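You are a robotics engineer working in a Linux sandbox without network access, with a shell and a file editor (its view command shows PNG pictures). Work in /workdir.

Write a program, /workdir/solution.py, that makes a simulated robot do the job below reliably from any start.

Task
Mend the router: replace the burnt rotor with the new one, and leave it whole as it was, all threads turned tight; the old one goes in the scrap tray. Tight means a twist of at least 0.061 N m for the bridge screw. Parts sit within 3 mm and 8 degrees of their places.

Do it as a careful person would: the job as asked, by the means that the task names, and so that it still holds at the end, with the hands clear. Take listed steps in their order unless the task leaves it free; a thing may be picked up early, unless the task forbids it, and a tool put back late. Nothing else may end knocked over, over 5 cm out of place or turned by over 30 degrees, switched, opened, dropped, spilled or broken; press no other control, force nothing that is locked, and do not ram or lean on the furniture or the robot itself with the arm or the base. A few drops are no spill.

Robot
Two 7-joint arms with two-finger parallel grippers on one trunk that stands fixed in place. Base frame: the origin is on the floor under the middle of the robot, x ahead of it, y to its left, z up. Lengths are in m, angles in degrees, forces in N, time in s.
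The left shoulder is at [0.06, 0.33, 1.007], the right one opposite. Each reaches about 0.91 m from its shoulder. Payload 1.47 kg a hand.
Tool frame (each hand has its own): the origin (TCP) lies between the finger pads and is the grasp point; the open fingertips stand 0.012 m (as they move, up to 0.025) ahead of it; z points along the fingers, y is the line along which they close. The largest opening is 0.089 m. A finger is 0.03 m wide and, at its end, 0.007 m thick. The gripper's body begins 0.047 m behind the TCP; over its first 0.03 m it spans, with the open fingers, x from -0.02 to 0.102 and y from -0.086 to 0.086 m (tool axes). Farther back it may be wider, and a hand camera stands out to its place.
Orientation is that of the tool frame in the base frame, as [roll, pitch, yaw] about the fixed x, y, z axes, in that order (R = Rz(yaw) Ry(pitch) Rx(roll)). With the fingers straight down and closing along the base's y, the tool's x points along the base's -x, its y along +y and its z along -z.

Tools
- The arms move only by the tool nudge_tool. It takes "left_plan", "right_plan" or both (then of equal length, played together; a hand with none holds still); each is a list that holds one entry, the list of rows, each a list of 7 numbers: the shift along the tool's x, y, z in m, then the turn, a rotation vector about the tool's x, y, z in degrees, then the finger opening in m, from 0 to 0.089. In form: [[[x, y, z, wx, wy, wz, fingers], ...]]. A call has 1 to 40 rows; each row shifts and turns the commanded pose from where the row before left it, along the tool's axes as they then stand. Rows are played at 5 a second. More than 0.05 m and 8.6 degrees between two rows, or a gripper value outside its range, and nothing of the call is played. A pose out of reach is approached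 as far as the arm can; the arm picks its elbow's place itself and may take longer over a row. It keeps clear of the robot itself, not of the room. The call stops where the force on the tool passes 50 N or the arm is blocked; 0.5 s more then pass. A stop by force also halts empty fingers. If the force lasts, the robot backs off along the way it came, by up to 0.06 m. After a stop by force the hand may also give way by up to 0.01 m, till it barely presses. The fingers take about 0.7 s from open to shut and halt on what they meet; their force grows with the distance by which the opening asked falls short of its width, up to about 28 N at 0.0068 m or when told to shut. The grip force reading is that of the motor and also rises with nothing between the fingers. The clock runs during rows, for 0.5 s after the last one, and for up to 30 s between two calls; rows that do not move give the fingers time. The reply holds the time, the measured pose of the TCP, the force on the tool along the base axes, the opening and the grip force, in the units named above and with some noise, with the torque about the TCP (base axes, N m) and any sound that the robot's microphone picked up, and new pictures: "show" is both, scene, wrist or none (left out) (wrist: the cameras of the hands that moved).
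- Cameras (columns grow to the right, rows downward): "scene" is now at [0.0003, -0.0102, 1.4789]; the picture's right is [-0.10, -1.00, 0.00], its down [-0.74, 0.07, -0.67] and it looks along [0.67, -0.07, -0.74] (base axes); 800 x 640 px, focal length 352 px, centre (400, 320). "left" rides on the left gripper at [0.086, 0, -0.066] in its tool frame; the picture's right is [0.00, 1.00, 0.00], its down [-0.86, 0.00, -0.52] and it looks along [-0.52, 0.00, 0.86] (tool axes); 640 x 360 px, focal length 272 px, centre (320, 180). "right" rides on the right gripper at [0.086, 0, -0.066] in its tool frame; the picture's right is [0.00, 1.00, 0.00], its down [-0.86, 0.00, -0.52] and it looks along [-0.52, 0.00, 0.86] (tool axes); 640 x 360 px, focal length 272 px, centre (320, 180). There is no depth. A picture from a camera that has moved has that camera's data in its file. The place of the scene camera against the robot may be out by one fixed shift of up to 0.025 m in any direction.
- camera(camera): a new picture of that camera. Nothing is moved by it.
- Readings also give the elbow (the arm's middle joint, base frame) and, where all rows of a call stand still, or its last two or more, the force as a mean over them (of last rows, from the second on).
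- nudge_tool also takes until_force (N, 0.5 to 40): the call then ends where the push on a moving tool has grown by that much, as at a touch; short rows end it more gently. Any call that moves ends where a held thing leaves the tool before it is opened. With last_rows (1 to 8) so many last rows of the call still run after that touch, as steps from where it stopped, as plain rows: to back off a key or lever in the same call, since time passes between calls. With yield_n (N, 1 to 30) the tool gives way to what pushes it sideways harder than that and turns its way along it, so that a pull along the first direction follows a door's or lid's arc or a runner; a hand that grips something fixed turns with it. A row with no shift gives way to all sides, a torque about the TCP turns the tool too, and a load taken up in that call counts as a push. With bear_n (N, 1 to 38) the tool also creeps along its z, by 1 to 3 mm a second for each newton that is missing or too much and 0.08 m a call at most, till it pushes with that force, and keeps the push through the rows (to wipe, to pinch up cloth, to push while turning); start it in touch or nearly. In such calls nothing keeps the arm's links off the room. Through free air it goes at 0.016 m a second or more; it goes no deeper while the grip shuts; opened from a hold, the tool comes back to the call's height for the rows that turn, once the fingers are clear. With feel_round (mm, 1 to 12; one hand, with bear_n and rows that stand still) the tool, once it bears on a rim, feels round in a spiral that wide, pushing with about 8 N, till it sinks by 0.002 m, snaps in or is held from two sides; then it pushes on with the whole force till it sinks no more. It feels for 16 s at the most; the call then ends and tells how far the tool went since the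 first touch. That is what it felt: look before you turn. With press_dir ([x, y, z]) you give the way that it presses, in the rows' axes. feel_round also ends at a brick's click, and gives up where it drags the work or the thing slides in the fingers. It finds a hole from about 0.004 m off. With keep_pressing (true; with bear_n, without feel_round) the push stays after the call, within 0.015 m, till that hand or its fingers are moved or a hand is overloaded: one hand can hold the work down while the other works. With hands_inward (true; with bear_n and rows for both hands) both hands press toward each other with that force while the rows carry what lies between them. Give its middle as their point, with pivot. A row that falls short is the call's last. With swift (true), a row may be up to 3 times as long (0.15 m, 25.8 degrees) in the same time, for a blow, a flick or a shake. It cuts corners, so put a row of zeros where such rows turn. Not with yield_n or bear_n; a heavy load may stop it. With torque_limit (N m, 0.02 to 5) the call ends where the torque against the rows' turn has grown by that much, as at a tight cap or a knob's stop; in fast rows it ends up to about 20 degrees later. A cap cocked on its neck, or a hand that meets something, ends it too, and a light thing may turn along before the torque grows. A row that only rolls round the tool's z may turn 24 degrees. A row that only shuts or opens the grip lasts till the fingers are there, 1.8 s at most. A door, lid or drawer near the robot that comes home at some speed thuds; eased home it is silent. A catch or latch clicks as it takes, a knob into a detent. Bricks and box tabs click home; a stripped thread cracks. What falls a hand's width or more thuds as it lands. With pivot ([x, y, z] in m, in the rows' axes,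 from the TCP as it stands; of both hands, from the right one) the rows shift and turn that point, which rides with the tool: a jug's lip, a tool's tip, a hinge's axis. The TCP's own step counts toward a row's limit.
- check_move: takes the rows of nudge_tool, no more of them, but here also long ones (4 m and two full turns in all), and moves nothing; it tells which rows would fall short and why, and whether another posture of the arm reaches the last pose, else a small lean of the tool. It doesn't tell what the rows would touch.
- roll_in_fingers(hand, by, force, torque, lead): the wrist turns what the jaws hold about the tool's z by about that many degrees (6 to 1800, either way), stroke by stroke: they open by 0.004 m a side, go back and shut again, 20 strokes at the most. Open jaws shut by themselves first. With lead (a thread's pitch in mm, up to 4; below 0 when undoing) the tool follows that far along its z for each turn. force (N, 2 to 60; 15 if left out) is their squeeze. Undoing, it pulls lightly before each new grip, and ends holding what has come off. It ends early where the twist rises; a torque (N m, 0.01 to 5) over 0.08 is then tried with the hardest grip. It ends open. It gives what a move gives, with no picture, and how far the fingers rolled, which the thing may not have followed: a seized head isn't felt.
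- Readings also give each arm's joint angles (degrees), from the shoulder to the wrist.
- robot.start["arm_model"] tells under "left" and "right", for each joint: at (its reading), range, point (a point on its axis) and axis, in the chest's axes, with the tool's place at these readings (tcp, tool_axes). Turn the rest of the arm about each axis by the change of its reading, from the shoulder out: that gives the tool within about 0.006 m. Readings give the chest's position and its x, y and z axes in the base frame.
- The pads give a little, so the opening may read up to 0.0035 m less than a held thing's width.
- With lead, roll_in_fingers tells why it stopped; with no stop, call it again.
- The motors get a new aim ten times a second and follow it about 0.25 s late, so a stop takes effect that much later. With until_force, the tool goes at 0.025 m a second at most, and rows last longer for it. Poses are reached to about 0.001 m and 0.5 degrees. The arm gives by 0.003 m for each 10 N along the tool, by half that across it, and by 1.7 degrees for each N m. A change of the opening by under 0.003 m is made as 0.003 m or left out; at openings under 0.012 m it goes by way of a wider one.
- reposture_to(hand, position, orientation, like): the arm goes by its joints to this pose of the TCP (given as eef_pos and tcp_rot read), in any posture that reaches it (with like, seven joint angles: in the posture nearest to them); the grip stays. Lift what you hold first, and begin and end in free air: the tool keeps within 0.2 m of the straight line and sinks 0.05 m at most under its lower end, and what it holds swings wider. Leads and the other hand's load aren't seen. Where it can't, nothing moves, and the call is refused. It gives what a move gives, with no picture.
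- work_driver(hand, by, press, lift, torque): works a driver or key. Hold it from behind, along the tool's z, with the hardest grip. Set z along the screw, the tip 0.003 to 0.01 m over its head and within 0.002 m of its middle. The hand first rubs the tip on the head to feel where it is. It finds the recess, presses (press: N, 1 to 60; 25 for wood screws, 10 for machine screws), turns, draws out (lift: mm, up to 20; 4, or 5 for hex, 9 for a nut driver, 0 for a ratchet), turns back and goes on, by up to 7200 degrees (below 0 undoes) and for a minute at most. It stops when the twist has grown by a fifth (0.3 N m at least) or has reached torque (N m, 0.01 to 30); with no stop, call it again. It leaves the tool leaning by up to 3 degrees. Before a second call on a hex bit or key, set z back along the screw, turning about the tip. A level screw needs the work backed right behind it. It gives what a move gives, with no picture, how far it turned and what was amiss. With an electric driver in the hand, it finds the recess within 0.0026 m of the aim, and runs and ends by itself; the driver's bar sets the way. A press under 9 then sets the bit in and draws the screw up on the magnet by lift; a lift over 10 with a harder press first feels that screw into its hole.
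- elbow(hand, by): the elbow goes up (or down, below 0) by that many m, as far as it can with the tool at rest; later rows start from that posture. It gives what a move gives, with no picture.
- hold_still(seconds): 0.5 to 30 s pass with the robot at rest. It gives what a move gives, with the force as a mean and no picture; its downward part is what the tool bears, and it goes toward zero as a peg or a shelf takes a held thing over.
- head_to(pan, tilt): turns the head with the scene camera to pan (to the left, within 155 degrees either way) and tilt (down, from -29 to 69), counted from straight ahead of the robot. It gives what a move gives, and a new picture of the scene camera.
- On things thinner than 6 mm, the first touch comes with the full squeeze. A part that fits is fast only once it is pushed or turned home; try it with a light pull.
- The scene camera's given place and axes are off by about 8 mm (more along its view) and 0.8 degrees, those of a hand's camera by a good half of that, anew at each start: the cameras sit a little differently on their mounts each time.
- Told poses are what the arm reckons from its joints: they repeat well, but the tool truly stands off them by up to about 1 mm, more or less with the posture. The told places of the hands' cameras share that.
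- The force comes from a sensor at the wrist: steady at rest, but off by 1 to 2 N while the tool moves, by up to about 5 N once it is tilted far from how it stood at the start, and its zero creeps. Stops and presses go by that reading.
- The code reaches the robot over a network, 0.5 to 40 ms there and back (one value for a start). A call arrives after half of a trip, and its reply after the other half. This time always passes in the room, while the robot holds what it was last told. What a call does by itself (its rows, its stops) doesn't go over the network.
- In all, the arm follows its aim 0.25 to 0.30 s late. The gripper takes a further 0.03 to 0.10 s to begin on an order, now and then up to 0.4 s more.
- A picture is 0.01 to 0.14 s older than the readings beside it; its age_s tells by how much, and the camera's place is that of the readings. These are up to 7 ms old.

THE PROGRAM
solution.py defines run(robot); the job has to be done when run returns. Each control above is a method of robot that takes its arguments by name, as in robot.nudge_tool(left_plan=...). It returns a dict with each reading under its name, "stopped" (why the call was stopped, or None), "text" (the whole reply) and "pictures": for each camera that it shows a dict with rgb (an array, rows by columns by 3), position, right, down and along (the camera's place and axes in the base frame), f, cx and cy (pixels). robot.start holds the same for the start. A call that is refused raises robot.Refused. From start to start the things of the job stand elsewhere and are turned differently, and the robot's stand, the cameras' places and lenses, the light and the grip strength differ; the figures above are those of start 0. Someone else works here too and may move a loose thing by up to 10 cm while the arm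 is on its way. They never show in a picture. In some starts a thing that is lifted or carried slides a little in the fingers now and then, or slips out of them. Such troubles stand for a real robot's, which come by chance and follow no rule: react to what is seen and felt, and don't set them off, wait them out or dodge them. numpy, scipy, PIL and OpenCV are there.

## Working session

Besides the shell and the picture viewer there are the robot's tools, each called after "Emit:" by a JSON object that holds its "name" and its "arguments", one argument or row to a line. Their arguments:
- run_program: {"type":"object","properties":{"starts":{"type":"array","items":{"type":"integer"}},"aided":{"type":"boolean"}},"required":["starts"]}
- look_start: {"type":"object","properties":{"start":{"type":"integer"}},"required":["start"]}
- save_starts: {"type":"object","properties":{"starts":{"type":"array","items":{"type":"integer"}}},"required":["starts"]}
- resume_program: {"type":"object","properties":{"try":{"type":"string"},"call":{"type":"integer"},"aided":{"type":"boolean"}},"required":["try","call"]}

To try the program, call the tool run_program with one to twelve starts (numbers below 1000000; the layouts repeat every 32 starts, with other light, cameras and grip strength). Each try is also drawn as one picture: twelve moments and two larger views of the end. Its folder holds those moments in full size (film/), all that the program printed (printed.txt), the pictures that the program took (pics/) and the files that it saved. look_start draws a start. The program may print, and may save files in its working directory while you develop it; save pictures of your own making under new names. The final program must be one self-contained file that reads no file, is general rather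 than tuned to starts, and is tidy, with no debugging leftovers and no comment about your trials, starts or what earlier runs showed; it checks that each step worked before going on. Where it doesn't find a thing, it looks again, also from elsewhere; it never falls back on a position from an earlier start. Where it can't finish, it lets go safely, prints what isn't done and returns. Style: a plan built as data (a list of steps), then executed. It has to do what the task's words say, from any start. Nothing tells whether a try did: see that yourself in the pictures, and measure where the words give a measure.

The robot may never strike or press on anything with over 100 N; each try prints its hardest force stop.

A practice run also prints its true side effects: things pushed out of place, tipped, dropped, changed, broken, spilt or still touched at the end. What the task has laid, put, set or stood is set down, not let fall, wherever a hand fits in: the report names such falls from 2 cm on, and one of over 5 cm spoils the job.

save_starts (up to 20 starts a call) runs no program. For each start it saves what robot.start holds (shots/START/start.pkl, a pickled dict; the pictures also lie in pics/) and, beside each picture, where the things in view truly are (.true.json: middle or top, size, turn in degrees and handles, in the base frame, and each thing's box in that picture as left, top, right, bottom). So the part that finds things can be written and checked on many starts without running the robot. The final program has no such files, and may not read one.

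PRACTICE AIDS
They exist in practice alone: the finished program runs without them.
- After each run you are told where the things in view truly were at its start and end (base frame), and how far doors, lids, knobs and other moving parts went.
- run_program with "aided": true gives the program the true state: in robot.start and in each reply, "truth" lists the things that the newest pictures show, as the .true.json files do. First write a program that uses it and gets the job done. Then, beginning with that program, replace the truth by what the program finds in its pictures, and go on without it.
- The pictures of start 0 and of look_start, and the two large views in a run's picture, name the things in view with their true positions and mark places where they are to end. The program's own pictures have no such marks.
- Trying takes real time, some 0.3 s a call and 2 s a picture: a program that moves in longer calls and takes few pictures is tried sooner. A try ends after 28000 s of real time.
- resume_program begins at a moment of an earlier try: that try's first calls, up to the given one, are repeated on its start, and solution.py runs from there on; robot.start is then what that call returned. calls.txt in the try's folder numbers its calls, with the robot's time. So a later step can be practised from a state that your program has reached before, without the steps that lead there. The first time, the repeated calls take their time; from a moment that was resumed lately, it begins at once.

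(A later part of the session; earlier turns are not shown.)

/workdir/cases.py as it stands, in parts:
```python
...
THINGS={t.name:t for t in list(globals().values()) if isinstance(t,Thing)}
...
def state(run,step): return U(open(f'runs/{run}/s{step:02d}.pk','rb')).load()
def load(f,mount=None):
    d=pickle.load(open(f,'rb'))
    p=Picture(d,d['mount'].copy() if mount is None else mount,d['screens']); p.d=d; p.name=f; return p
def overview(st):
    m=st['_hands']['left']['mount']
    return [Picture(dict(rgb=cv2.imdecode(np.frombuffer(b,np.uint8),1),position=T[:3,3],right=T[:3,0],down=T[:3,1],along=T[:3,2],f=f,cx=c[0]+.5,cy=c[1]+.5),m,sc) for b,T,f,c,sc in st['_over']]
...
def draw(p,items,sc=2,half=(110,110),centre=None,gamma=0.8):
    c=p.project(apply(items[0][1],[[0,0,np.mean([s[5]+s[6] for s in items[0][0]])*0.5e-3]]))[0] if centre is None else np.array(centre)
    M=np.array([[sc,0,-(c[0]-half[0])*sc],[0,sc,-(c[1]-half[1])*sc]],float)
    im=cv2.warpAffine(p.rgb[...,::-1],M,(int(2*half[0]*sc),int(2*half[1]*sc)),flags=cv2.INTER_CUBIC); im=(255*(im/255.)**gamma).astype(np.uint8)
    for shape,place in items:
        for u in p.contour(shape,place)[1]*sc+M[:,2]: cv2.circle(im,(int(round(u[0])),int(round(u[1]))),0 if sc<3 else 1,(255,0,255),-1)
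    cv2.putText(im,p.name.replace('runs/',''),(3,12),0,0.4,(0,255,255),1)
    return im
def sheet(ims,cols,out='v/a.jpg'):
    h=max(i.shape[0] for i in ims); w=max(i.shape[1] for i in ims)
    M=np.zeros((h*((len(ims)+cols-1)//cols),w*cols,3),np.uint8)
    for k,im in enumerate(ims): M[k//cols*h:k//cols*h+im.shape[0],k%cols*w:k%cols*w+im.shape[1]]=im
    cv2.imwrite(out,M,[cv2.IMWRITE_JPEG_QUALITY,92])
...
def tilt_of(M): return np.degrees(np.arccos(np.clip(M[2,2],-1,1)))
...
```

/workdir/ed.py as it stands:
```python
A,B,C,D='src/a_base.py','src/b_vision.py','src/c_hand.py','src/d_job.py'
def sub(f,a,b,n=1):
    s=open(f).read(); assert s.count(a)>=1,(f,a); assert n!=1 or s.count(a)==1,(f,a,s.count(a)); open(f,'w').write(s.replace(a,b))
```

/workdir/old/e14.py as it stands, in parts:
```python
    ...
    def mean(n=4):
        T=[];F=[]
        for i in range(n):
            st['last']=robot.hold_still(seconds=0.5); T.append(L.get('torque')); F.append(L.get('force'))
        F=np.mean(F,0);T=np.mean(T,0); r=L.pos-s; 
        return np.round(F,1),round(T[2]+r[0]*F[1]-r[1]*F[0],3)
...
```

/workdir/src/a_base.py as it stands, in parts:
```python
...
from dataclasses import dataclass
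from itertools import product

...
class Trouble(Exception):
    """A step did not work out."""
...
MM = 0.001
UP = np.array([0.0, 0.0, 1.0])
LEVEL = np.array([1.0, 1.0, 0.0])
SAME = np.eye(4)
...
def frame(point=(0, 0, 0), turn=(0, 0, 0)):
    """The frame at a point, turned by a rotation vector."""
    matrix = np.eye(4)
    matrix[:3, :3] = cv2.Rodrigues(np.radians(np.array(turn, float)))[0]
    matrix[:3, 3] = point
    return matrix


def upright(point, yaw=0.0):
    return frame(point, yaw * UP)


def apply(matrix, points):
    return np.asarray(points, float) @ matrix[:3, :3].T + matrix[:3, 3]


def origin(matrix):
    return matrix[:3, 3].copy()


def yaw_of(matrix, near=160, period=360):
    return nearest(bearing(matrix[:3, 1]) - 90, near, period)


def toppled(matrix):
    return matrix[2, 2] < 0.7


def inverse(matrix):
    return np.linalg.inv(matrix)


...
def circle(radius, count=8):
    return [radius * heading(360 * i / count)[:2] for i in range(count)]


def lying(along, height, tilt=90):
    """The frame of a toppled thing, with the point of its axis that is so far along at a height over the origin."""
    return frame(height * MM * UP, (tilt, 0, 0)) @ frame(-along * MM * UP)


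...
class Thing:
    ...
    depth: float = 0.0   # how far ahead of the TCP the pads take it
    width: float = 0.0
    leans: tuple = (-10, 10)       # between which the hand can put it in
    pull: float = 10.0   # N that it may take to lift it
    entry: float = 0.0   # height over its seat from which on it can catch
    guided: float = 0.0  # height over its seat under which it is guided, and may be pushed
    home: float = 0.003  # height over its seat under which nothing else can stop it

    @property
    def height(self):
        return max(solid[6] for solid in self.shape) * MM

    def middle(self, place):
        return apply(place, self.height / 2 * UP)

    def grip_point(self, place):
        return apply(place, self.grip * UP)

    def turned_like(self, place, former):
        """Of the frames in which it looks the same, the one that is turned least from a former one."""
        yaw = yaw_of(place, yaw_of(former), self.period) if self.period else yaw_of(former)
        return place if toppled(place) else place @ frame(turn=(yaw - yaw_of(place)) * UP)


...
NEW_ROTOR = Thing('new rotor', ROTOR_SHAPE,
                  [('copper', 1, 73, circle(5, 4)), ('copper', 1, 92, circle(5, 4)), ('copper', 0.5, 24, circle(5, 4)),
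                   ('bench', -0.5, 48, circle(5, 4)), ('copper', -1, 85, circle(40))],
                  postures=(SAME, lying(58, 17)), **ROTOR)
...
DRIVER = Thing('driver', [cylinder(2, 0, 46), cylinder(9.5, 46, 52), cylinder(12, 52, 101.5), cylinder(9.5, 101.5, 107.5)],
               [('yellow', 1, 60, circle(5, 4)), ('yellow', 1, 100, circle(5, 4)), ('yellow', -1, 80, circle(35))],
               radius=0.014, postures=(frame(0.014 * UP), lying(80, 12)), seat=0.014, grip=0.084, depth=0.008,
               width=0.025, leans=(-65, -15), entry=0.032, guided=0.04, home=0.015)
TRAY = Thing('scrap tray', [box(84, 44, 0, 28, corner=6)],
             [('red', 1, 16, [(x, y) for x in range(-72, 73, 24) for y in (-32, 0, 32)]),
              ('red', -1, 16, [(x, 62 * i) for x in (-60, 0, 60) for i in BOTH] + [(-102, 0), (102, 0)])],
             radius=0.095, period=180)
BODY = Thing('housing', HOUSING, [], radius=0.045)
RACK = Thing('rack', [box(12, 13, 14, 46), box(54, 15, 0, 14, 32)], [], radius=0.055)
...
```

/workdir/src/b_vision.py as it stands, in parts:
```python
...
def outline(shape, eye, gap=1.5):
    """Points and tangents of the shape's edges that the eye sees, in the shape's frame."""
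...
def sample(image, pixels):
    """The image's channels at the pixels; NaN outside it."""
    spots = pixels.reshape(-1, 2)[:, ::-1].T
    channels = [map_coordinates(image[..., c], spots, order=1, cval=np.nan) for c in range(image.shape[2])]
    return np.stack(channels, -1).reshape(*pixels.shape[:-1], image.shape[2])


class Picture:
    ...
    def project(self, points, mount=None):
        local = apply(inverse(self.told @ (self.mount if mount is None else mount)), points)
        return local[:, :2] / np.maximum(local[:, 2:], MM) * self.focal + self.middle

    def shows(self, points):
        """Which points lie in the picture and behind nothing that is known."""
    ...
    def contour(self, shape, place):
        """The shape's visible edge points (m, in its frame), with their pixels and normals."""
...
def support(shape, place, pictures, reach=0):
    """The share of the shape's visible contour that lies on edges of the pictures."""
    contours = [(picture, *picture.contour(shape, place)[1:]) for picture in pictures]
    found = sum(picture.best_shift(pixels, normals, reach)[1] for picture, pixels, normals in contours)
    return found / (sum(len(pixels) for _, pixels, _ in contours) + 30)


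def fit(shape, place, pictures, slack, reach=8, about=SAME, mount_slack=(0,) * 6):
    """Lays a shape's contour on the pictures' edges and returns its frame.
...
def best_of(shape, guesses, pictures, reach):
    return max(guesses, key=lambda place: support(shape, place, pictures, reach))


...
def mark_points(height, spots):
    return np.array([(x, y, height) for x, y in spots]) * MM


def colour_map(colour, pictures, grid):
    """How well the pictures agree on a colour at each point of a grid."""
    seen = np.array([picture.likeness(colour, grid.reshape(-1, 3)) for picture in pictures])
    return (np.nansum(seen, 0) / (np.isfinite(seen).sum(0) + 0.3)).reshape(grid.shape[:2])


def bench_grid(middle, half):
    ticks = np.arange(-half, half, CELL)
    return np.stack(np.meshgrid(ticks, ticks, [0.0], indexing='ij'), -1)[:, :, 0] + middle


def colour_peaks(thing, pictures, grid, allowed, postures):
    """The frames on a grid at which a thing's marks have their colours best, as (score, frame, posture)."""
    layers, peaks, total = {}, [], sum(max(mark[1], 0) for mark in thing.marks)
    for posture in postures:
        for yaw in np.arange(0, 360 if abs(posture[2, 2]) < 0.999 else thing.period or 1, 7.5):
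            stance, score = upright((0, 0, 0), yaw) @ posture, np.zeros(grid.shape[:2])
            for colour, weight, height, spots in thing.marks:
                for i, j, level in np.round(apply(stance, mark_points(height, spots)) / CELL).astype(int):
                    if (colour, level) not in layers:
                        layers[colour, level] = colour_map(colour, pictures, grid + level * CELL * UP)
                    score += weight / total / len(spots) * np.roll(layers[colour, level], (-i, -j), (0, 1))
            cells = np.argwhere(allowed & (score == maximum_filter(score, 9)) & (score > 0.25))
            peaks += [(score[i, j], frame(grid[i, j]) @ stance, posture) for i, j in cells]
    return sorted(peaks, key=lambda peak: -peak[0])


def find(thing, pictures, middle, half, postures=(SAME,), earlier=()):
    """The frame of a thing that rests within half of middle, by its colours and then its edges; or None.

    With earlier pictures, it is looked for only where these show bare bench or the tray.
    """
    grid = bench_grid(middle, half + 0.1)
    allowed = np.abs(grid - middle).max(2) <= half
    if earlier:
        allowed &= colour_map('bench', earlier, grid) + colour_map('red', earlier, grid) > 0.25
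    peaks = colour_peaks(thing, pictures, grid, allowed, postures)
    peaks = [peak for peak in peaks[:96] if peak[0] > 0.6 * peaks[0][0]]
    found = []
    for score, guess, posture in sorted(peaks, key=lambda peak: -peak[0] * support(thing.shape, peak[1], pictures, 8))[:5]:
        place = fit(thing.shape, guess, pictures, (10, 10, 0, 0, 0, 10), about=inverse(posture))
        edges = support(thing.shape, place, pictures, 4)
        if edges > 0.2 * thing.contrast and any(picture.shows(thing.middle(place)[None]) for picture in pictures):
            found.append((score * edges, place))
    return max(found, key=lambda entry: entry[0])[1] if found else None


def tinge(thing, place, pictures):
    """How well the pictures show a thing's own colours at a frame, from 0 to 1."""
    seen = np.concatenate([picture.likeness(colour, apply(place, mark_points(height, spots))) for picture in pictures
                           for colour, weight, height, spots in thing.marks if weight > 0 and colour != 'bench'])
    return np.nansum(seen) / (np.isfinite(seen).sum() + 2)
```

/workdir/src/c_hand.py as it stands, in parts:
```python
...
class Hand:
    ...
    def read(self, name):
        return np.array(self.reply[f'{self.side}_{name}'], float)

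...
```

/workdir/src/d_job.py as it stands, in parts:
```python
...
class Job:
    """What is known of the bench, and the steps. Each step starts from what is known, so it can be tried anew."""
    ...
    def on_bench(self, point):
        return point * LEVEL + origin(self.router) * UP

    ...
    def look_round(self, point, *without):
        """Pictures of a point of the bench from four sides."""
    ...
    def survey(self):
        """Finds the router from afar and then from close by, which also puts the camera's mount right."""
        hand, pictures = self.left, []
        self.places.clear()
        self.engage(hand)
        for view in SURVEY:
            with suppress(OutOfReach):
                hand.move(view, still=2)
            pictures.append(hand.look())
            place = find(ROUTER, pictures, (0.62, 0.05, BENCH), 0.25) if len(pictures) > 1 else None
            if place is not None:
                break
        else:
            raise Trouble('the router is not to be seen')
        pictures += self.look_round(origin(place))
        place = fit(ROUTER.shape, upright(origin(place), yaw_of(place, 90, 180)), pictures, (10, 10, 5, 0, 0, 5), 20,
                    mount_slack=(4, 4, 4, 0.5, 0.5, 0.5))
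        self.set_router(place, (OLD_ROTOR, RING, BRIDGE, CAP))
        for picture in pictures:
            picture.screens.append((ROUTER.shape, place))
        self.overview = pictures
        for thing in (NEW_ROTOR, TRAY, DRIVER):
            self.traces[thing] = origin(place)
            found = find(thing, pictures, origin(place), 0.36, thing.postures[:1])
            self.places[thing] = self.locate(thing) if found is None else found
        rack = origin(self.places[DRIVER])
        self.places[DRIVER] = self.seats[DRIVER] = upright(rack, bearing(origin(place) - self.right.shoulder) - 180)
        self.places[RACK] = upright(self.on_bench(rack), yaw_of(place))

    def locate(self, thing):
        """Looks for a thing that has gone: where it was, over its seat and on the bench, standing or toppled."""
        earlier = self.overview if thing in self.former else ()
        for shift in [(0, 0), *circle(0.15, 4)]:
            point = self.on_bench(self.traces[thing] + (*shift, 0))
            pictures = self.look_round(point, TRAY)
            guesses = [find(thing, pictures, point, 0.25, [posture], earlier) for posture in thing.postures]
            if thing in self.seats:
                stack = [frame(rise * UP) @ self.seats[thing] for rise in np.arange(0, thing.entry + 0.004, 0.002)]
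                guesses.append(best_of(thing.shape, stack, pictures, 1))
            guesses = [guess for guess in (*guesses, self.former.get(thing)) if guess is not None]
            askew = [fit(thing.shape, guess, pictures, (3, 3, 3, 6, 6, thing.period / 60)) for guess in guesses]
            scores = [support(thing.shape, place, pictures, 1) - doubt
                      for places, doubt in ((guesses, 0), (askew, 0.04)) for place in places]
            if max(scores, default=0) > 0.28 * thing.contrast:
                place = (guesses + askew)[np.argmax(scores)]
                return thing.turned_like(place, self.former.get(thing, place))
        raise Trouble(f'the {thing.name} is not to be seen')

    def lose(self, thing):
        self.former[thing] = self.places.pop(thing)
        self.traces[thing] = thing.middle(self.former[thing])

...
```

```bash
cd /workdir && cat > ev2.py <<'EOF'
from cases import *
R=pickle.load(open('v/ev.pk','rb'))
for c,out,t in sorted(R,key=lambda r:r[0]['thing']):
    good=[o for o in out if o[1]<9 and abs(o[2])<12]; bad=[o for o in out if o[1]>=9 or abs(o[2])>=12]
    f=lambda o:'%-8s d%4.0f t%4.0f e%.2f c%.2f'%o[:5] if o else '-'*31
    b=lambda L:max(L,key=lambda o:o[3]*min(o[4],0.5)) if L else None
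    print('%-13s %-6s t%3d |'%(c['run'][:3]+c['run'][9:]+':%d'%c['step'],c['thing'][:6],c['truth'][4]),f(b(good)),'|',f(b(bad)),'| %.0fs'%t)
EOF
python ev2.py
```

```text
03836:6       bridge t  0 | stack    d   1 t   0 e0.50 c0.88 | p1+      d 201 t  60 e0.57 c0.91 | 18s
03836:11      bridge t  0 | stack    d   1 t   0 e0.51 c0.43 | p1++     d 202 t  76 e0.50 c0.87 | 17s
03845:6       bridge t  0 | stack+   d   2 t   2 e0.49 c0.86 | p1+      d 203 t  77 e0.35 c0.88 | 17s
04113:11      bridge t  0 | p0+      d   1 t   1 e0.66 c0.86 | perch+   d 222 t  42 e0.41 c0.70 | 17s
04119:11      bridge t  0 | p0++     d   2 t   1 e0.69 c0.91 | perch++  d 275 t  26 e0.52 c0.80 | 16s
04119:11      bridge t  0 | former++ d   1 t   1 e0.68 c0.92 | perch+   d 251 t  23 e0.36 c0.40 | 16s
04121:11      bridge t  0 | p0+      d   1 t   2 e0.66 c0.87 | perch++  d 268 t  25 e0.63 c0.80 | 18s
03948:10      brush  t  0 | p0       d   2 t   0 e0.66 c0.82 | perch+   d 182 t  25 e0.44 c0.40 | 13s
04115:10      brush  t  0 | p0       d   1 t   0 e0.71 c0.84 | stack    d 175 t   0 e0.26 c0.06 | 15s
04116:7       brush  t  0 | stack++  d   2 t   1 e0.66 c0.83 | ------------------------------- | 17s
04117:7       brush  t  0 | stack++  d   3 t   1 e0.63 c0.79 | ------------------------------- | 17s
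04121:7       brush  t  0 | stack++  d   0 t   2 e0.64 c0.82 | ------------------------------- | 18s
04121:7       brush  t  0 | p0       d   1 t   0 e0.68 c0.87 | perch+   d 273 t  49 e0.28 c0.40 | 13s
0415:10       brush  t  0 | former++ d   1 t   1 e0.70 c0.86 | perch    d 203 t  45 e0.27 c0.45 | 12s
0416:7        brush  t  0 | stack++  d   1 t   1 e0.66 c0.82 | ------------------------------- | 18s
04617:7       brush  t  0 | stack+   d   2 t   1 e0.63 c0.82 | ------------------------------- | 20s
04618:10      brush  t  0 | former   d   1 t   0 e0.71 c0.90 | perch+   d 240 t  89 e0.29 c0.36 | 13s
04622:7       brush  t  0 | stack+   d   0 t   1 e0.63 c0.82 | p0       d 189 t   0 e0.20 c0.07 | 21s
04623:10      brush  t  0 | p0       d   1 t   0 e0.70 c0.87 | perch+   d 231 t  40 e0.48 c0.57 | 14s
04110:8       burnt  t  1 | stack    d   1 t  -1 e0.47 c0.85 | p1++     d 259 t  89 e0.23 c0.52 | 19s
04117:8       burnt  t 90 | p1+      d   1 t  -1 e0.42 c0.88 | p0+      d 185 t -88 e0.12 c0.61 | 14s
04610:8       burnt  t 45 | perch+   d   1 t  -0 e0.45 c0.94 | p1+      d 250 t  45 e0.21 c0.52 | 24s
04610:8       burnt  t 45 | perch++  d   2 t  -0 e0.58 c0.86 | former+  d  52 t -33 e0.28 c0.65 | 18s
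04620:8       burnt  t 90 | p1++     d   1 t  -1 e0.59 c0.86 | perch++  d 218 t -68 e0.24 c0.34 | 21s
04621:8       burnt  t  1 | stack++  d   1 t   0 e0.50 c0.85 | perch+   d  46 t  24 e0.27 c0.49 | 22s
03850:17      cap    t  0 | former   d   0 t   0 e0.57 c0.89 | p3+      d  22 t 180 e0.61 c0.90 | 24s
04115:17      cap    t  0 | former   d   1 t   0 e0.60 c0.86 | p3++     d  22 t 180 e0.60 c0.85 | 28s
04117:1       cap    t  0 | former++ d   2 t   0 e0.52 c0.84 | p2++     d 267 t 125 e0.26 c0.25 | 29s
04119:1       cap    t  0 | stack    d   1 t   0 e0.58 c0.83 | ------------------------------- | 23s
0416:1        cap    t  0 | former+  d   1 t   0 e0.62 c0.83 | ------------------------------- | 26s
04616:1       cap    t124 | p2+      d   7 t   1 e0.28 c0.92 | p3++     d  23 t  52 e0.25 c0.89 | 28s
04616:1       cap    t124 | p2+      d   1 t  -1 e0.56 c0.77 | p3++     d   7 t  49 e0.31 c0.78 | 30s
04617:1       cap    t  0 | former+  d   2 t   0 e0.52 c0.83 | ------------------------------- | 34s
04622:17      cap    t  0 | p0+      d   1 t   0 e0.55 c0.93 | p3+      d  22 t 179 e0.61 c0.92 | 29s
04623:17      cap    t  0 | p0+      d   1 t   0 e0.56 c0.91 | p3+      d  22 t 179 e0.58 c0.90 | 27s
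03848:14      driver t 91 | p1       d   4 t  -1 e0.34 c0.75 | former+  d 246 t -88 e0.05 c0.00 | 7s
03948:16      driver t  0 | stack    d   2 t   0 e0.44 c0.86 | p1++     d 124 t  89 e0.21 c0.44 | 7s
04110:14      driver t 91 | p1++     d   2 t  -1 e0.53 c0.77 | former++ d 253 t -89 e0.09 c0.00 | 7s
04110:14      driver t 91 | p1+      d   1 t  -2 e0.49 c0.82 | stack    d 252 t -91 e0.05 c0.00 | 7s
04116:14      driver t 91 | ------------------------------- | former+  d 226 t -89 e0.10 c0.13 | 5s
04621:14      driver t 91 | p1       d   1 t  -1 e0.44 c0.75 | former+  d  90 t -89 e0.07 c0.00 | 8s
03917:9       new ro t 90 | p1++     d   2 t  -1 e0.41 c0.50 | perch++  d 128 t -67 e0.17 c0.19 | 18s
03917:9       new ro t 90 | p1++     d   2 t  -1 e0.44 c0.46 | perch    d 129 t -45 e0.13 c0.16 | 18s
04113:9       new ro t  0 | former+  d   0 t   0 e0.60 c0.56 | p1+      d 281 t  91 e0.25 c0.62 | 17s
04117:9       new ro t 90 | p1       d   6 t   0 e0.39 c0.39 | perch    d 332 t -22 e0.20 c0.14 | 18s
04117:9       new ro t 90 | p1+      d   2 t  -1 e0.41 c0.51 | stack    d 328 t -90 e0.31 c0.25 | 15s
04118:9       new ro t 90 | p1++     d   1 t  -1 e0.47 c0.36 | perch    d 148 t -90 e0.18 c0.31 | 19s
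04118:9       new ro t 90 | p1++     d   1 t  -1 e0.47 c0.47 | perch+   d 145 t -87 e0.22 c0.20 | 19s
04121:9       new ro t 90 | p1++     d   1 t  -1 e0.45 c0.42 | stack    d 165 t -90 e0.19 c0.13 | 19s
0415:9        new ro t  0 | former+  d   1 t   0 e0.63 c0.57 | stack    d 113 t   0 e0.12 c0.10 | 17s
04618:9       new ro t 90 | p1++     d   1 t  -1 e0.45 c0.38 | perch    d 163 t -68 e0.27 c0.22 | 21s
04618:9       new ro t 90 | p1+      d   1 t  -1 e0.48 c0.55 | stack    d 200 t -90 e0.27 c0.14 | 19s
04622:9       new ro t  0 | p0       d   1 t   0 e0.61 c0.59 | stack    d  95 t   0 e0.15 c0.12 | 22s
04623:9       new ro t 90 | p1+      d   1 t  -1 e0.38 c0.62 | perch    d 126 t -45 e0.26 c0.23 | 21s
04623:9       new ro t 90 | p1+      d   1 t  -0 e0.42 c0.50 | perch    d 149 t -68 e0.17 c0.25 | 22s
```

```bash
cd /workdir && cat > ev3.py <<'EOF'
from cases import *
R=pickle.load(open('v/ev.pk','rb')); ims=[]
for a in sys.argv[1:]:
    tag,key=a.split('/')
    c,out,t=[r for r in R if r[0]['run'][:3]+r[0]['run'][9:]+':%d'%r[0]['step']==tag][0]
    P=[load(f"runs/{c['run']}/{f}") for f in c['pics']]; th=THINGS[c['thing']]
    pl=upright(np.array(c['truth'][:3])-th.height/2*UP) if key=='T' else [o for o in out if o[0]==key][0][5]
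    print(a,th.middle(pl),c['truth'],[len(p.contour(th.shape,pl)[1]) for p in P])
    ims+=[draw(p,[(th.shape,pl)],2,(70,55)) for p in P]
sheet(ims,4)
EOF
python ev3.py 03836:6/p1+ 04121:11/perch++ 04119:11/perch++ 04116:14/T
```

```text
03836:6/p1+ [0.832 0.25  0.752] (0.699, 0.143, 0.858, -81.0, 0) [216, 233, 0, 174]
04121:11/perch++ [ 0.601 -0.024  0.841] (0.477, 0.195, 0.751, -76.0, 0) [249, 0, 0, 0]
04119:11/perch++ [0.709 0.047 0.851] (0.453, 0.032, 0.751, -81.0, 0) [50, 0, 0, 222]
04116:14/T [ 0.939 -0.162  0.752] (0.939, -0.162, 0.752, -95.0, 91) [120, 0, 0, 279]
```

View /workdir/v/a.jpg

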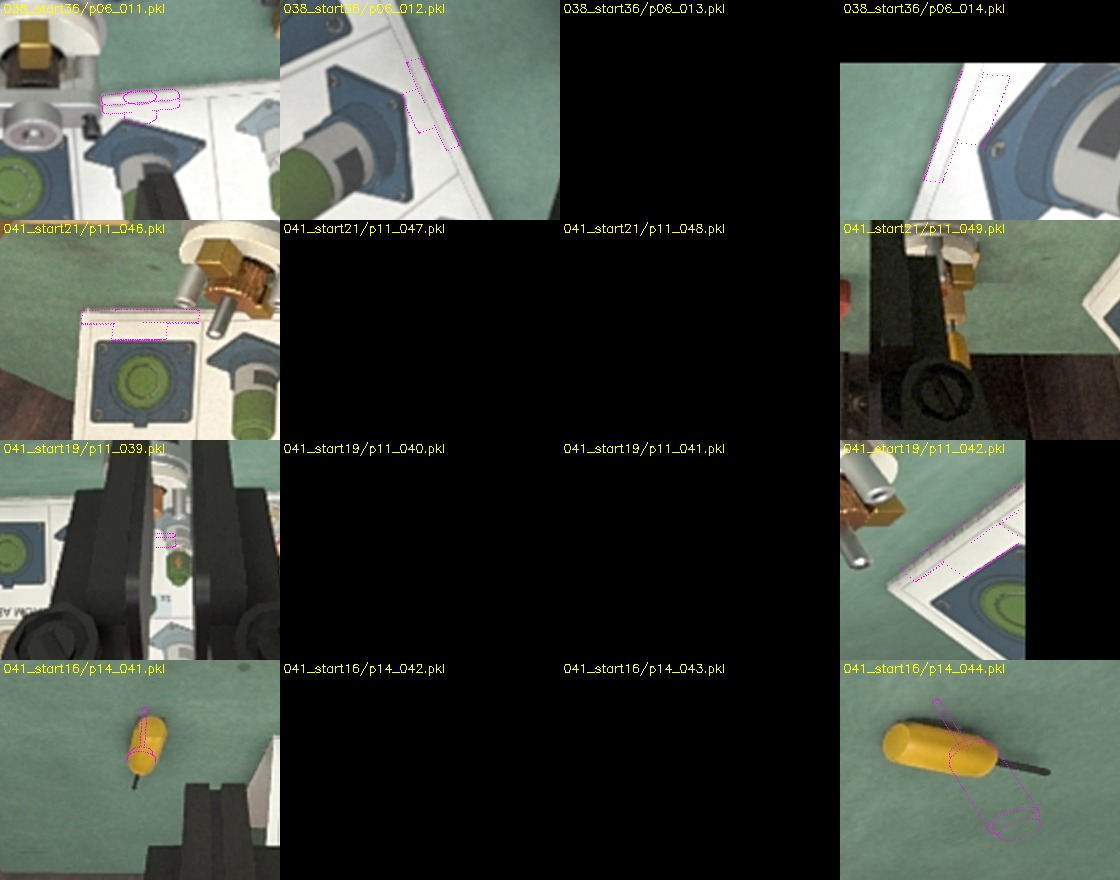

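```bash
cd /workdir && python - <<'EOF'
import pickle,glob
seen=set()
for f in sorted(glob.glob('runs/04[16]_*/p00_00[13].pkl')):
    for t in pickle.load(open(f,'rb'))['truth'] or []:
        if t['name'] not in('new rotor','router cap','scrap tray','scrap tray inside','hex screwdriver') and (f[:16],t['name']) not in seen:
            seen.add((f[:16],t['name'])); print(f[5:16],{k:v for k,v in t.items() if k not in('box',)})
EOF
```

```text
041_start10 {'name': 'leaflet', 'centre': [0.806, 0.186, 0.873], 'size': [0.42, 0.193, 0.265], 'yaw': -96.0, 'tilt': 0, 'foot_top_z': [0.74, 1.005]}
041_start13 {'name': 'leaflet', 'centre': [0.859, 0.137, 0.873], 'size': [0.42, 0.193, 0.265], 'yaw': -76.0, 'tilt': 0, 'foot_top_z': [0.74, 1.005]}
041_start15 {'name': 'leaflet', 'centre': [0.84, 0.125, 0.873], 'size': [0.42, 0.193, 0.265], 'yaw': -85.0, 'tilt': 0, 'foot_top_z': [0.74, 1.005]}
041_start16 {'name': 'leaflet', 'centre': [0.988, 0.154, 0.873], 'size': [0.42, 0.193, 0.265], 'yaw': -89.0, 'tilt': 0, 'foot_top_z': [0.74, 1.005]}
041_start17 {'name': 'leaflet', 'centre': [0.983, -0.043, 0.873], 'size': [0.42, 0.193, 0.265], 'yaw': -84.0, 'tilt': 0, 'foot_top_z': [0.74, 1.005]}
041_start18 {'name': 'leaflet', 'centre': [0.917, -0.044, 0.873], 'size': [0.42, 0.193, 0.265], 'yaw': -80.0, 'tilt': 0, 'foot_top_z': [0.74, 1.005]}
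041_start19 {'name': 'leaflet', 'centre': [0.988, 0.076, 0.873], 'size': [0.42, 0.193, 0.265], 'yaw': -78.0, 'tilt': 0, 'foot_top_z': [0.74, 1.005]}
041_start21 {'name': 'leaflet', 'centre': [0.861, 0.03, 0.873], 'size': [0.42, 0.193, 0.265], 'yaw': -80.0, 'tilt': 0, 'foot_top_z': [0.74, 1.005]}
041_start5/ {'name': 'leaflet', 'centre': [0.897, -0.032, 0.873], 'size': [0.42, 0.193, 0.265], 'yaw': -69.0, 'tilt': 0, 'foot_top_z': [0.74, 1.005]}
041_start6/ {'name': 'leaflet', 'centre': [1.003, 0.004, 0.873], 'size': [0.42, 0.193, 0.265], 'yaw': -92.0, 'tilt': 0, 'foot_top_z': [0.74, 1.005]}
046_start10 {'name': 'leaflet', 'centre': [0.806, 0.186, 0.873], 'size': [0.42, 0.193, 0.265], 'yaw': -96.0, 'tilt': 0, 'foot_top_z': [0.74, 1.005]}
046_start16 {'name': 'leaflet', 'centre': [0.988, 0.154, 0.873], 'size': [0.42, 0.193, 0.265], 'yaw': -89.0, 'tilt': 0, 'foot_top_z': [0.74, 1.005]}
046_start17 {'name': 'leaflet', 'centre': [0.983, -0.043, 0.873], 'size': [0.42, 0.193, 0.265], 'yaw': -84.0, 'tilt': 0, 'foot_top_z': [0.74, 1.005]}
046_start18 {'name': 'leaflet', 'centre': [0.917, -0.044, 0.873], 'size': [0.42, 0.193, 0.265], 'yaw': -80.0, 'tilt': 0, 'foot_top_z': [0.74, 1.005]}
046_start20 {'name': 'leaflet', 'centre': [0.783, 0.049, 0.873], 'size': [0.42, 0.193, 0.265], 'yaw': -68.0, 'tilt': 0, 'foot_top_z': [0.74, 1.005]}
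046_start21 {'name': 'leaflet', 'centre': [0.861, 0.03, 0.873], 'size': [0.42, 0.193, 0.265], 'yaw': -80.0, 'tilt': 0, 'foot_top_z': [0.74, 1.005]}
046_start22 {'name': 'leaflet', 'centre': [0.871, 0.059, 0.873], 'size': [0.42, 0.193, 0.265], 'yaw': -82.0, 'tilt': 0, 'foot_top_z': [0.74, 1.005]}
046_start23 {'name': 'leaflet', 'centre': [0.921, 0.112, 0.873], 'size': [0.42, 0.193, 0.265], 'yaw': -70.0, 'tilt': 0, 'foot_top_z': [0.74, 1.005]}
```

```bash
cd /workdir && python - <<'EOF'
from ed import *
sub(B,'''    With earlier pictures, it is looked for only where these show bare bench or the tray.
    """
    grid = bench_grid(middle, half + 0.1)
    allowed = np.abs(grid - middle).max(2) <= half
    if earlier:
        allowed &= colour_map('bench', earlier, grid) + colour_map('red', earlier, grid) > 0.25
    peaks = colour_peaks(thing, pictures, grid, allowed, postures)
    peaks = [peak for peak in peaks[:96] if peak[0] > 0.6 * peaks[0][0]]
    found = []
''','''    What earlier pictures show in the same place is not taken for it.
    """
    peaks = colour_peaks(thing, pictures, middle, half, postures)
    peaks = list(islice((peak for peak in peaks if not earlier or tinge(thing, peak[1], earlier) < 0.4), 96))
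    peaks, found = [peak for peak in peaks if peak[0] > 0.6 * peaks[0][0]], []
''')
sub(B,'''def colour_peaks(thing, pictures, grid, allowed, postures):
    """The frames on a grid at which a thing's marks have their colours best, as (score, frame, posture)."""
    layers, peaks, total = {}, [], sum(max(mark[1], 0) for mark in thing.marks)
''','''def colour_peaks(thing, pictures, middle, half, postures):
    """The frames near middle at which a thing's marks have their colours best, as (score, frame, posture)."""
    grid, layers, peaks = bench_grid(middle, half + 0.1), {}, []
    near, total = np.abs(grid - middle).max(2) <= half, sum(max(mark[1], 0) for mark in thing.marks)
''')
sub(B,"np.argwhere(allowed &","np.argwhere(near &")
s=open(B).read()
i=s.index('def tinge('); t=s[i:]; s=s[:i]
j=s.index('def colour_peaks(')
s=s[:j]+t+s[j:]+'''def evidence(thing, place, pictures, bench):
    """How well pictures bear out a frame by edges and colours; not at all if few show it, or it dips into the bench."""
    underside = apply(place, outline(thing.shape, apply(inverse(place), origin(place) - UP) / MM)[0] * MM)
    views = sum(len(picture.contour(thing.shape, place)[0]) > 40 for picture in pictures)
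    if views < 2 or underside[:, 2].min() < bench - 0.006:
        return 0.0
    return support(thing.shape, place, pictures, 1) * min(tinge(thing, place, pictures) / 0.45, 1)


'''
open(B,'w').write(s)
sub(A,"from itertools import product","from itertools import islice, product")
sub(A,'''def toppled(matrix):
    return matrix[2, 2] < 0.7
''','''def tilt_of(matrix):
    return np.degrees(np.arccos(np.clip(matrix[2, 2], -1, 1)))


def toppled(matrix):
    return tilt_of(matrix) > 40
''')
sub(A,'''    def middle(self, place):''','''    @property
    def perches(self):
        """Its postures when it has fallen on the housing."""
        return [lying(self.height / MM / 2, height, tilt) for height in range(88, 150, 8) for tilt in (0, 22, 45, 68, 90)]

    def middle(self, place):''')
s=open(D).read()
i=s.index('    def locate('); j=s.index('    def lose(')
s=s[:i]+'''    def recognise(self, thing, point):
        """Looks round a point, and returns the frame that fits a thing best and how sure that is.

        The thing may stand or lie on the bench, be where it was, stick over its seat or have fallen on the housing.
        """
        axis, earlier = origin(self.router), self.overview if thing in self.former else ()
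        point = apply(self.router, np.maximum(apply(inverse(self.router), point), (-1, -0.1, 0)) * LEVEL)
        pictures = self.look_round(point, TRAY)
        guesses = [find(thing, pictures, point, 0.3, [posture], earlier) for posture in thing.postures]
        if thing in self.seats:
            stack = [frame(rise * UP) @ self.seats[thing] for rise in np.arange(0, thing.entry + 0.004, 0.002)]
            guesses += [best_of(thing.shape, stack, pictures, 1), self.former.get(thing)]
        guesses = [(guess, 0.0) for guess in guesses]
        if earlier and np.linalg.norm(point - axis) < 0.07:
            guesses.append((find(thing, pictures, axis, 0.05, thing.perches), 0.06))
        guesses = [(guess, doubt) for guess, doubt in guesses if guess is not None]
        for guess, doubt in list(guesses):
            for slack in (1, 2):
                guess = fit(thing.shape, guess, pictures, slack * np.array([3, 3, 3, 6, 6, thing.period / 60]))
                guesses.append((guess, doubt + 0.03 + 0.01 * slack))
        scores = [evidence(thing, guess, pictures, axis[2]) - doubt for guess, doubt in guesses]
        return (guesses[np.argmax(scores)][0], max(scores)) if guesses else (SAME, 0)

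    def locate(self, thing):
        """Looks for a thing that has gone, from several places; what is seen from afar is looked at from close by."""
        for shift in [(0, 0), *circle(0.15, 4)]:
            point = self.traces[thing] + (*shift, 0)
            place, score = self.recognise(thing, point)
            if score > 0.2 and np.linalg.norm((thing.middle(place) - point)[:2]) > (0.12 if score > 0.3 else 0.04):
                place, score = self.recognise(thing, thing.middle(place))
            if score > 0.3:
                return thing.turned_like(place, self.former.get(thing, place))
        raise Trouble(f'the {thing.name} is not to be seen')

'''+s[j:]
open(D,'w').write(s)
sub(D,'''        self.places[RACK] = upright(self.on_bench(rack), yaw_of(place))
''','''        self.places[RACK] = upright(self.on_bench(rack), yaw_of(place))
        for picture in pictures:
            picture.screens += [(thing.shape, self.places[thing]) for thing in (NEW_ROTOR, DRIVER)]
''')
EOF
cat > ev.py <<'EOF'
import cases,sys
from cases import *
from multiprocessing import Pool
todo=pickle.load(open('v/cases.pk','rb'))
def one(c):
    t0=time.time(); run=c['run']; st=state(run,c['step']); th=THINGS[c['thing']]
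    P=[load(f"runs/{run}/{f}") for f in c['pics']]; ov=overview(st); s1=state(run,1)
    for p in ov: p.screens=p.screens+[(t.shape,s1['places'][t]) for t in(NEW_ROTOR,DRIVER)]
    point=origin(P[1].d['tool'])*LEVEL+origin(st['places'][BODY])*UP
    j=Job.__new__(Job); j.__dict__.update(st); j.overview=ov; j.look_round=lambda *a:P
    j.former[th]=st['places'].get(th,st['seats'][th]); out=[]
    ev=evidence
    def spy(th,pl,P,b):
        e=ev(th,pl,P,b); out.append(('%d'%len(out),np.linalg.norm(th.middle(pl)-c['truth'][:3])*1e3,tilt_of(pl)-c['truth'][4],e,tinge(th,pl,P),pl)); return e
    cases.evidence=spy
    pl,sc=j.recognise(th,point); cases.evidence=ev
    return c,out,time.time()-t0,(np.linalg.norm(th.middle(pl)-c['truth'][:3])*1e3,tilt_of(pl)-c['truth'][4],sc)
if __name__=='__main__':
    with Pool(2) as p: R=p.map(one,todo,1)
    pickle.dump(R,open('v/ev.pk','wb'))
EOF
cat > ev2.py <<'EOF'
from cases import *
R=pickle.load(open('v/ev.pk','rb'))
for c,out,t,res in sorted(R,key=lambda r:r[0]['thing']):
    bad=[o for o in out if o[1]>=9 or abs(o[2])>=12]
    f=lambda o:'%-3s d%4.0f t%4.0f e%.2f c%.2f'%o[:5] if o else '-'
    b=max(bad,key=lambda o:o[3]) if bad else None
    if '-a' in sys.argv or res[0]>4 or abs(res[1])>4 or res[2]<0.36 or (b and b[3]>0.25):
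        print('%-9s %-6s t%3d |'%(c['run'][:3]+c['run'][9:]+':%d'%c['step'],c['thing'][:6],c['truth'][4]),'d%3.0f t%4.0f s%.2f'%res,'|',f(b),'| %.0fs'%t)
print(len(R),np.mean([r[2] for r in R]))
EOF
export OMP_NUM_THREADS=1 OPENBLAS_NUM_THREADS=1; (time python ev.py) > v/ev.out 2>&1; tail -5 v/ev.out; python ev2.py
```

```text
AttributeError: 'Job' object has no attribute 'former'

real	6m45.516s
user	13m19.636s
sys	0m0.436sTraceback (most recent call last):
  File "/workdir/ev2.py", line 3, in <module>
    for c,out,t,res in sorted(R,key=lambda r:r[0]['thing']):
        ^^^^^^^^^^^
ValueError: not enough values to unpack (expected 4, got 3)
```

```bash
cd /workdir && sed -i "s/j.__dict__.update(st); j.overview=ov/j.former={}; j.__dict__.update(st); j.overview=ov/" ev.py && export OMP_NUM_THREADS=1 OPENBLAS_NUM_THREADS=1; (time python ev.py) > v/ev.out 2>&1; tail -5 v/ev.out; python ev2.py
```

```text
real	8m13.374s
user	16m13.516s
sys	0m0.351s
03836:11  bridge t  0 | d  1 t   0 s0.49 | 3   d 201 t  60 e0.34 c0.91 | 15s
04119:11  bridge t  0 | d  1 t   0 s0.68 | 1   d   3 t  76 e0.27 c0.85 | 13s
04119:11  bridge t  0 | d  1 t   0 s0.67 | 1   d   3 t  76 e0.27 c0.87 | 13s
04121:11  bridge t  0 | d  1 t   0 s0.65 | 1   d   3 t  76 e0.29 c0.90 | 15s
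04610:8   burnt  t 45 | d547 t  45 s0.16 | 7   d 549 t  43 e0.17 c0.81 | 15s
04621:8   burnt  t  1 | d  1 t   0 s0.46 | 10  d  46 t  24 e0.27 c0.49 | 32s
03850:17  cap    t  0 | d  0 t   0 s0.57 | 3   d   1 t 180 e0.32 c0.88 | 20s
04115:17  cap    t  0 | d  1 t   0 s0.60 | 3   d   1 t 180 e0.32 c0.84 | 24s
04117:1   cap    t  0 | d  1 t   0 s0.52 | 11  d 401 t 117 e0.38 c0.38 | 35s
04616:1   cap    t124 | d  5 t   0 s0.28 | 9   d  15 t -33 e0.29 c0.83 | 25s
04616:1   cap    t124 | d  1 t   0 s0.56 | 13  d   9 t  52 e0.27 c0.76 | 28s
04617:1   cap    t  0 | d  1 t   0 s0.52 | 9   d 405 t  96 e0.28 c0.27 | 41s
04622:17  cap    t  0 | d  2 t   0 s0.54 | 3   d   1 t 180 e0.30 c0.91 | 27s
04623:17  cap    t  0 | d  2 t   0 s0.56 | 3   d   2 t 180 e0.27 c0.83 | 23s
03848:14  driver t 91 | d  3 t  -1 s0.34 | 7   d 246 t -88 e0.00 c0.00 | 7s
04116:14  driver t 91 | d216 t -91 s0.00 | 4   d 226 t -89 e0.03 c0.13 | 8s
04117:9   new ro t 90 | d  6 t   0 s0.34 | 1   d 328 t -90 e0.05 c0.14 | 15s
04118:9   new ro t 90 | d  1 t   0 s0.35 | 1   d 156 t -90 e0.04 c0.07 | 16s
04618:9   new ro t 90 | d  1 t  -1 s0.34 | 1   d 171 t -90 e0.03 c0.06 | 17s
55 17.811268455331977
```

```bash
cd /workdir && cat > t.py <<'EOF'
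from cases import *
R=pickle.load(open('v/ev.pk','rb'))
tag=lambda c:c['run'][:3]+c['run'][9:]+':%d'%c['step']
acc={24:[],73:[],92:[],48:[]}
for c,out,t,res in R:
    P=None
    if c['thing']=='new rotor':
        P=[load(f"runs/{c['run']}/{f}") for f in c['pics']]; pl=max(out,key=lambda o:o[3])[5]
        for h in acc:
            pts=apply(pl,mark_points(h,circle(5,4)))
            for p in P: acc[h]+=list(sample(p.tint,p.project(pts))[p.shows(pts)])
    if tag(c)=='04116:14':
        P=[load(f"runs/{c['run']}/{f}") for f in c['pics']]; print(origin(P[1].d['tool']),c['truth'])
        r=find(DRIVER,P,np.array([0.85,-0.16,0.739]),0.3,DRIVER.postures[1:]); print(None if r is None else (DRIVER.middle(r),evidence(DRIVER,r,P,0.739)))
for h,v in acc.items(): print(h,len(v),'\n',np.percentile(v,[10,25,50,75,90],axis=0).T)
EOF
python t.py; sed -i 's/c,out,t=\[r/c,out,t,_=[r/' ev3.py; python ev3.py 04117:1/11 04617:1/9 03836:11/3
```

```text
[ 0.608 -0.074  0.954] (0.939, -0.162, 0.752, -95.0, 91)
(array([ 0.939, -0.161,  0.751]), np.float64(0.6453089323089616))
24 197 
 [[ 0.137  0.212  0.477  0.874  0.917]
 [-0.62  -0.563 -0.025  0.121  0.147]
 [-0.946 -0.79  -0.504 -0.253  0.038]]
73 196 
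 [[ 0.266  0.497  0.682  0.867  0.934]
 [-0.59  -0.501 -0.361 -0.119  0.136]
 [-0.903 -0.692 -0.434  0.001  0.201]]
92 186 
 [[ 0.393  0.49   0.61   0.668  0.724]
 [-0.374 -0.342 -0.285 -0.223 -0.073]
 [-0.687 -0.42  -0.189  0.128  0.37 ]]
48 192 
 [[ 0.174  0.186  0.202  0.256  0.78 ]
 [-0.452  0.104  0.138  0.151  0.156]
 [-0.799 -0.511 -0.169  0.126  0.288]]
04117:1/11 [ 0.943 -0.221  0.791] (0.649, 0.044, 0.857, -81.0, 0) [256, 0, 0, 46]
04617:1/9 [ 0.962 -0.203  0.783] (0.649, 0.044, 0.857, -81.0, 0) [256, 0, 0, 188]
03836:11/3 [0.832 0.25  0.752] (0.699, 0.143, 0.858, -81.0, 0) [220, 241, 72, 234]
```

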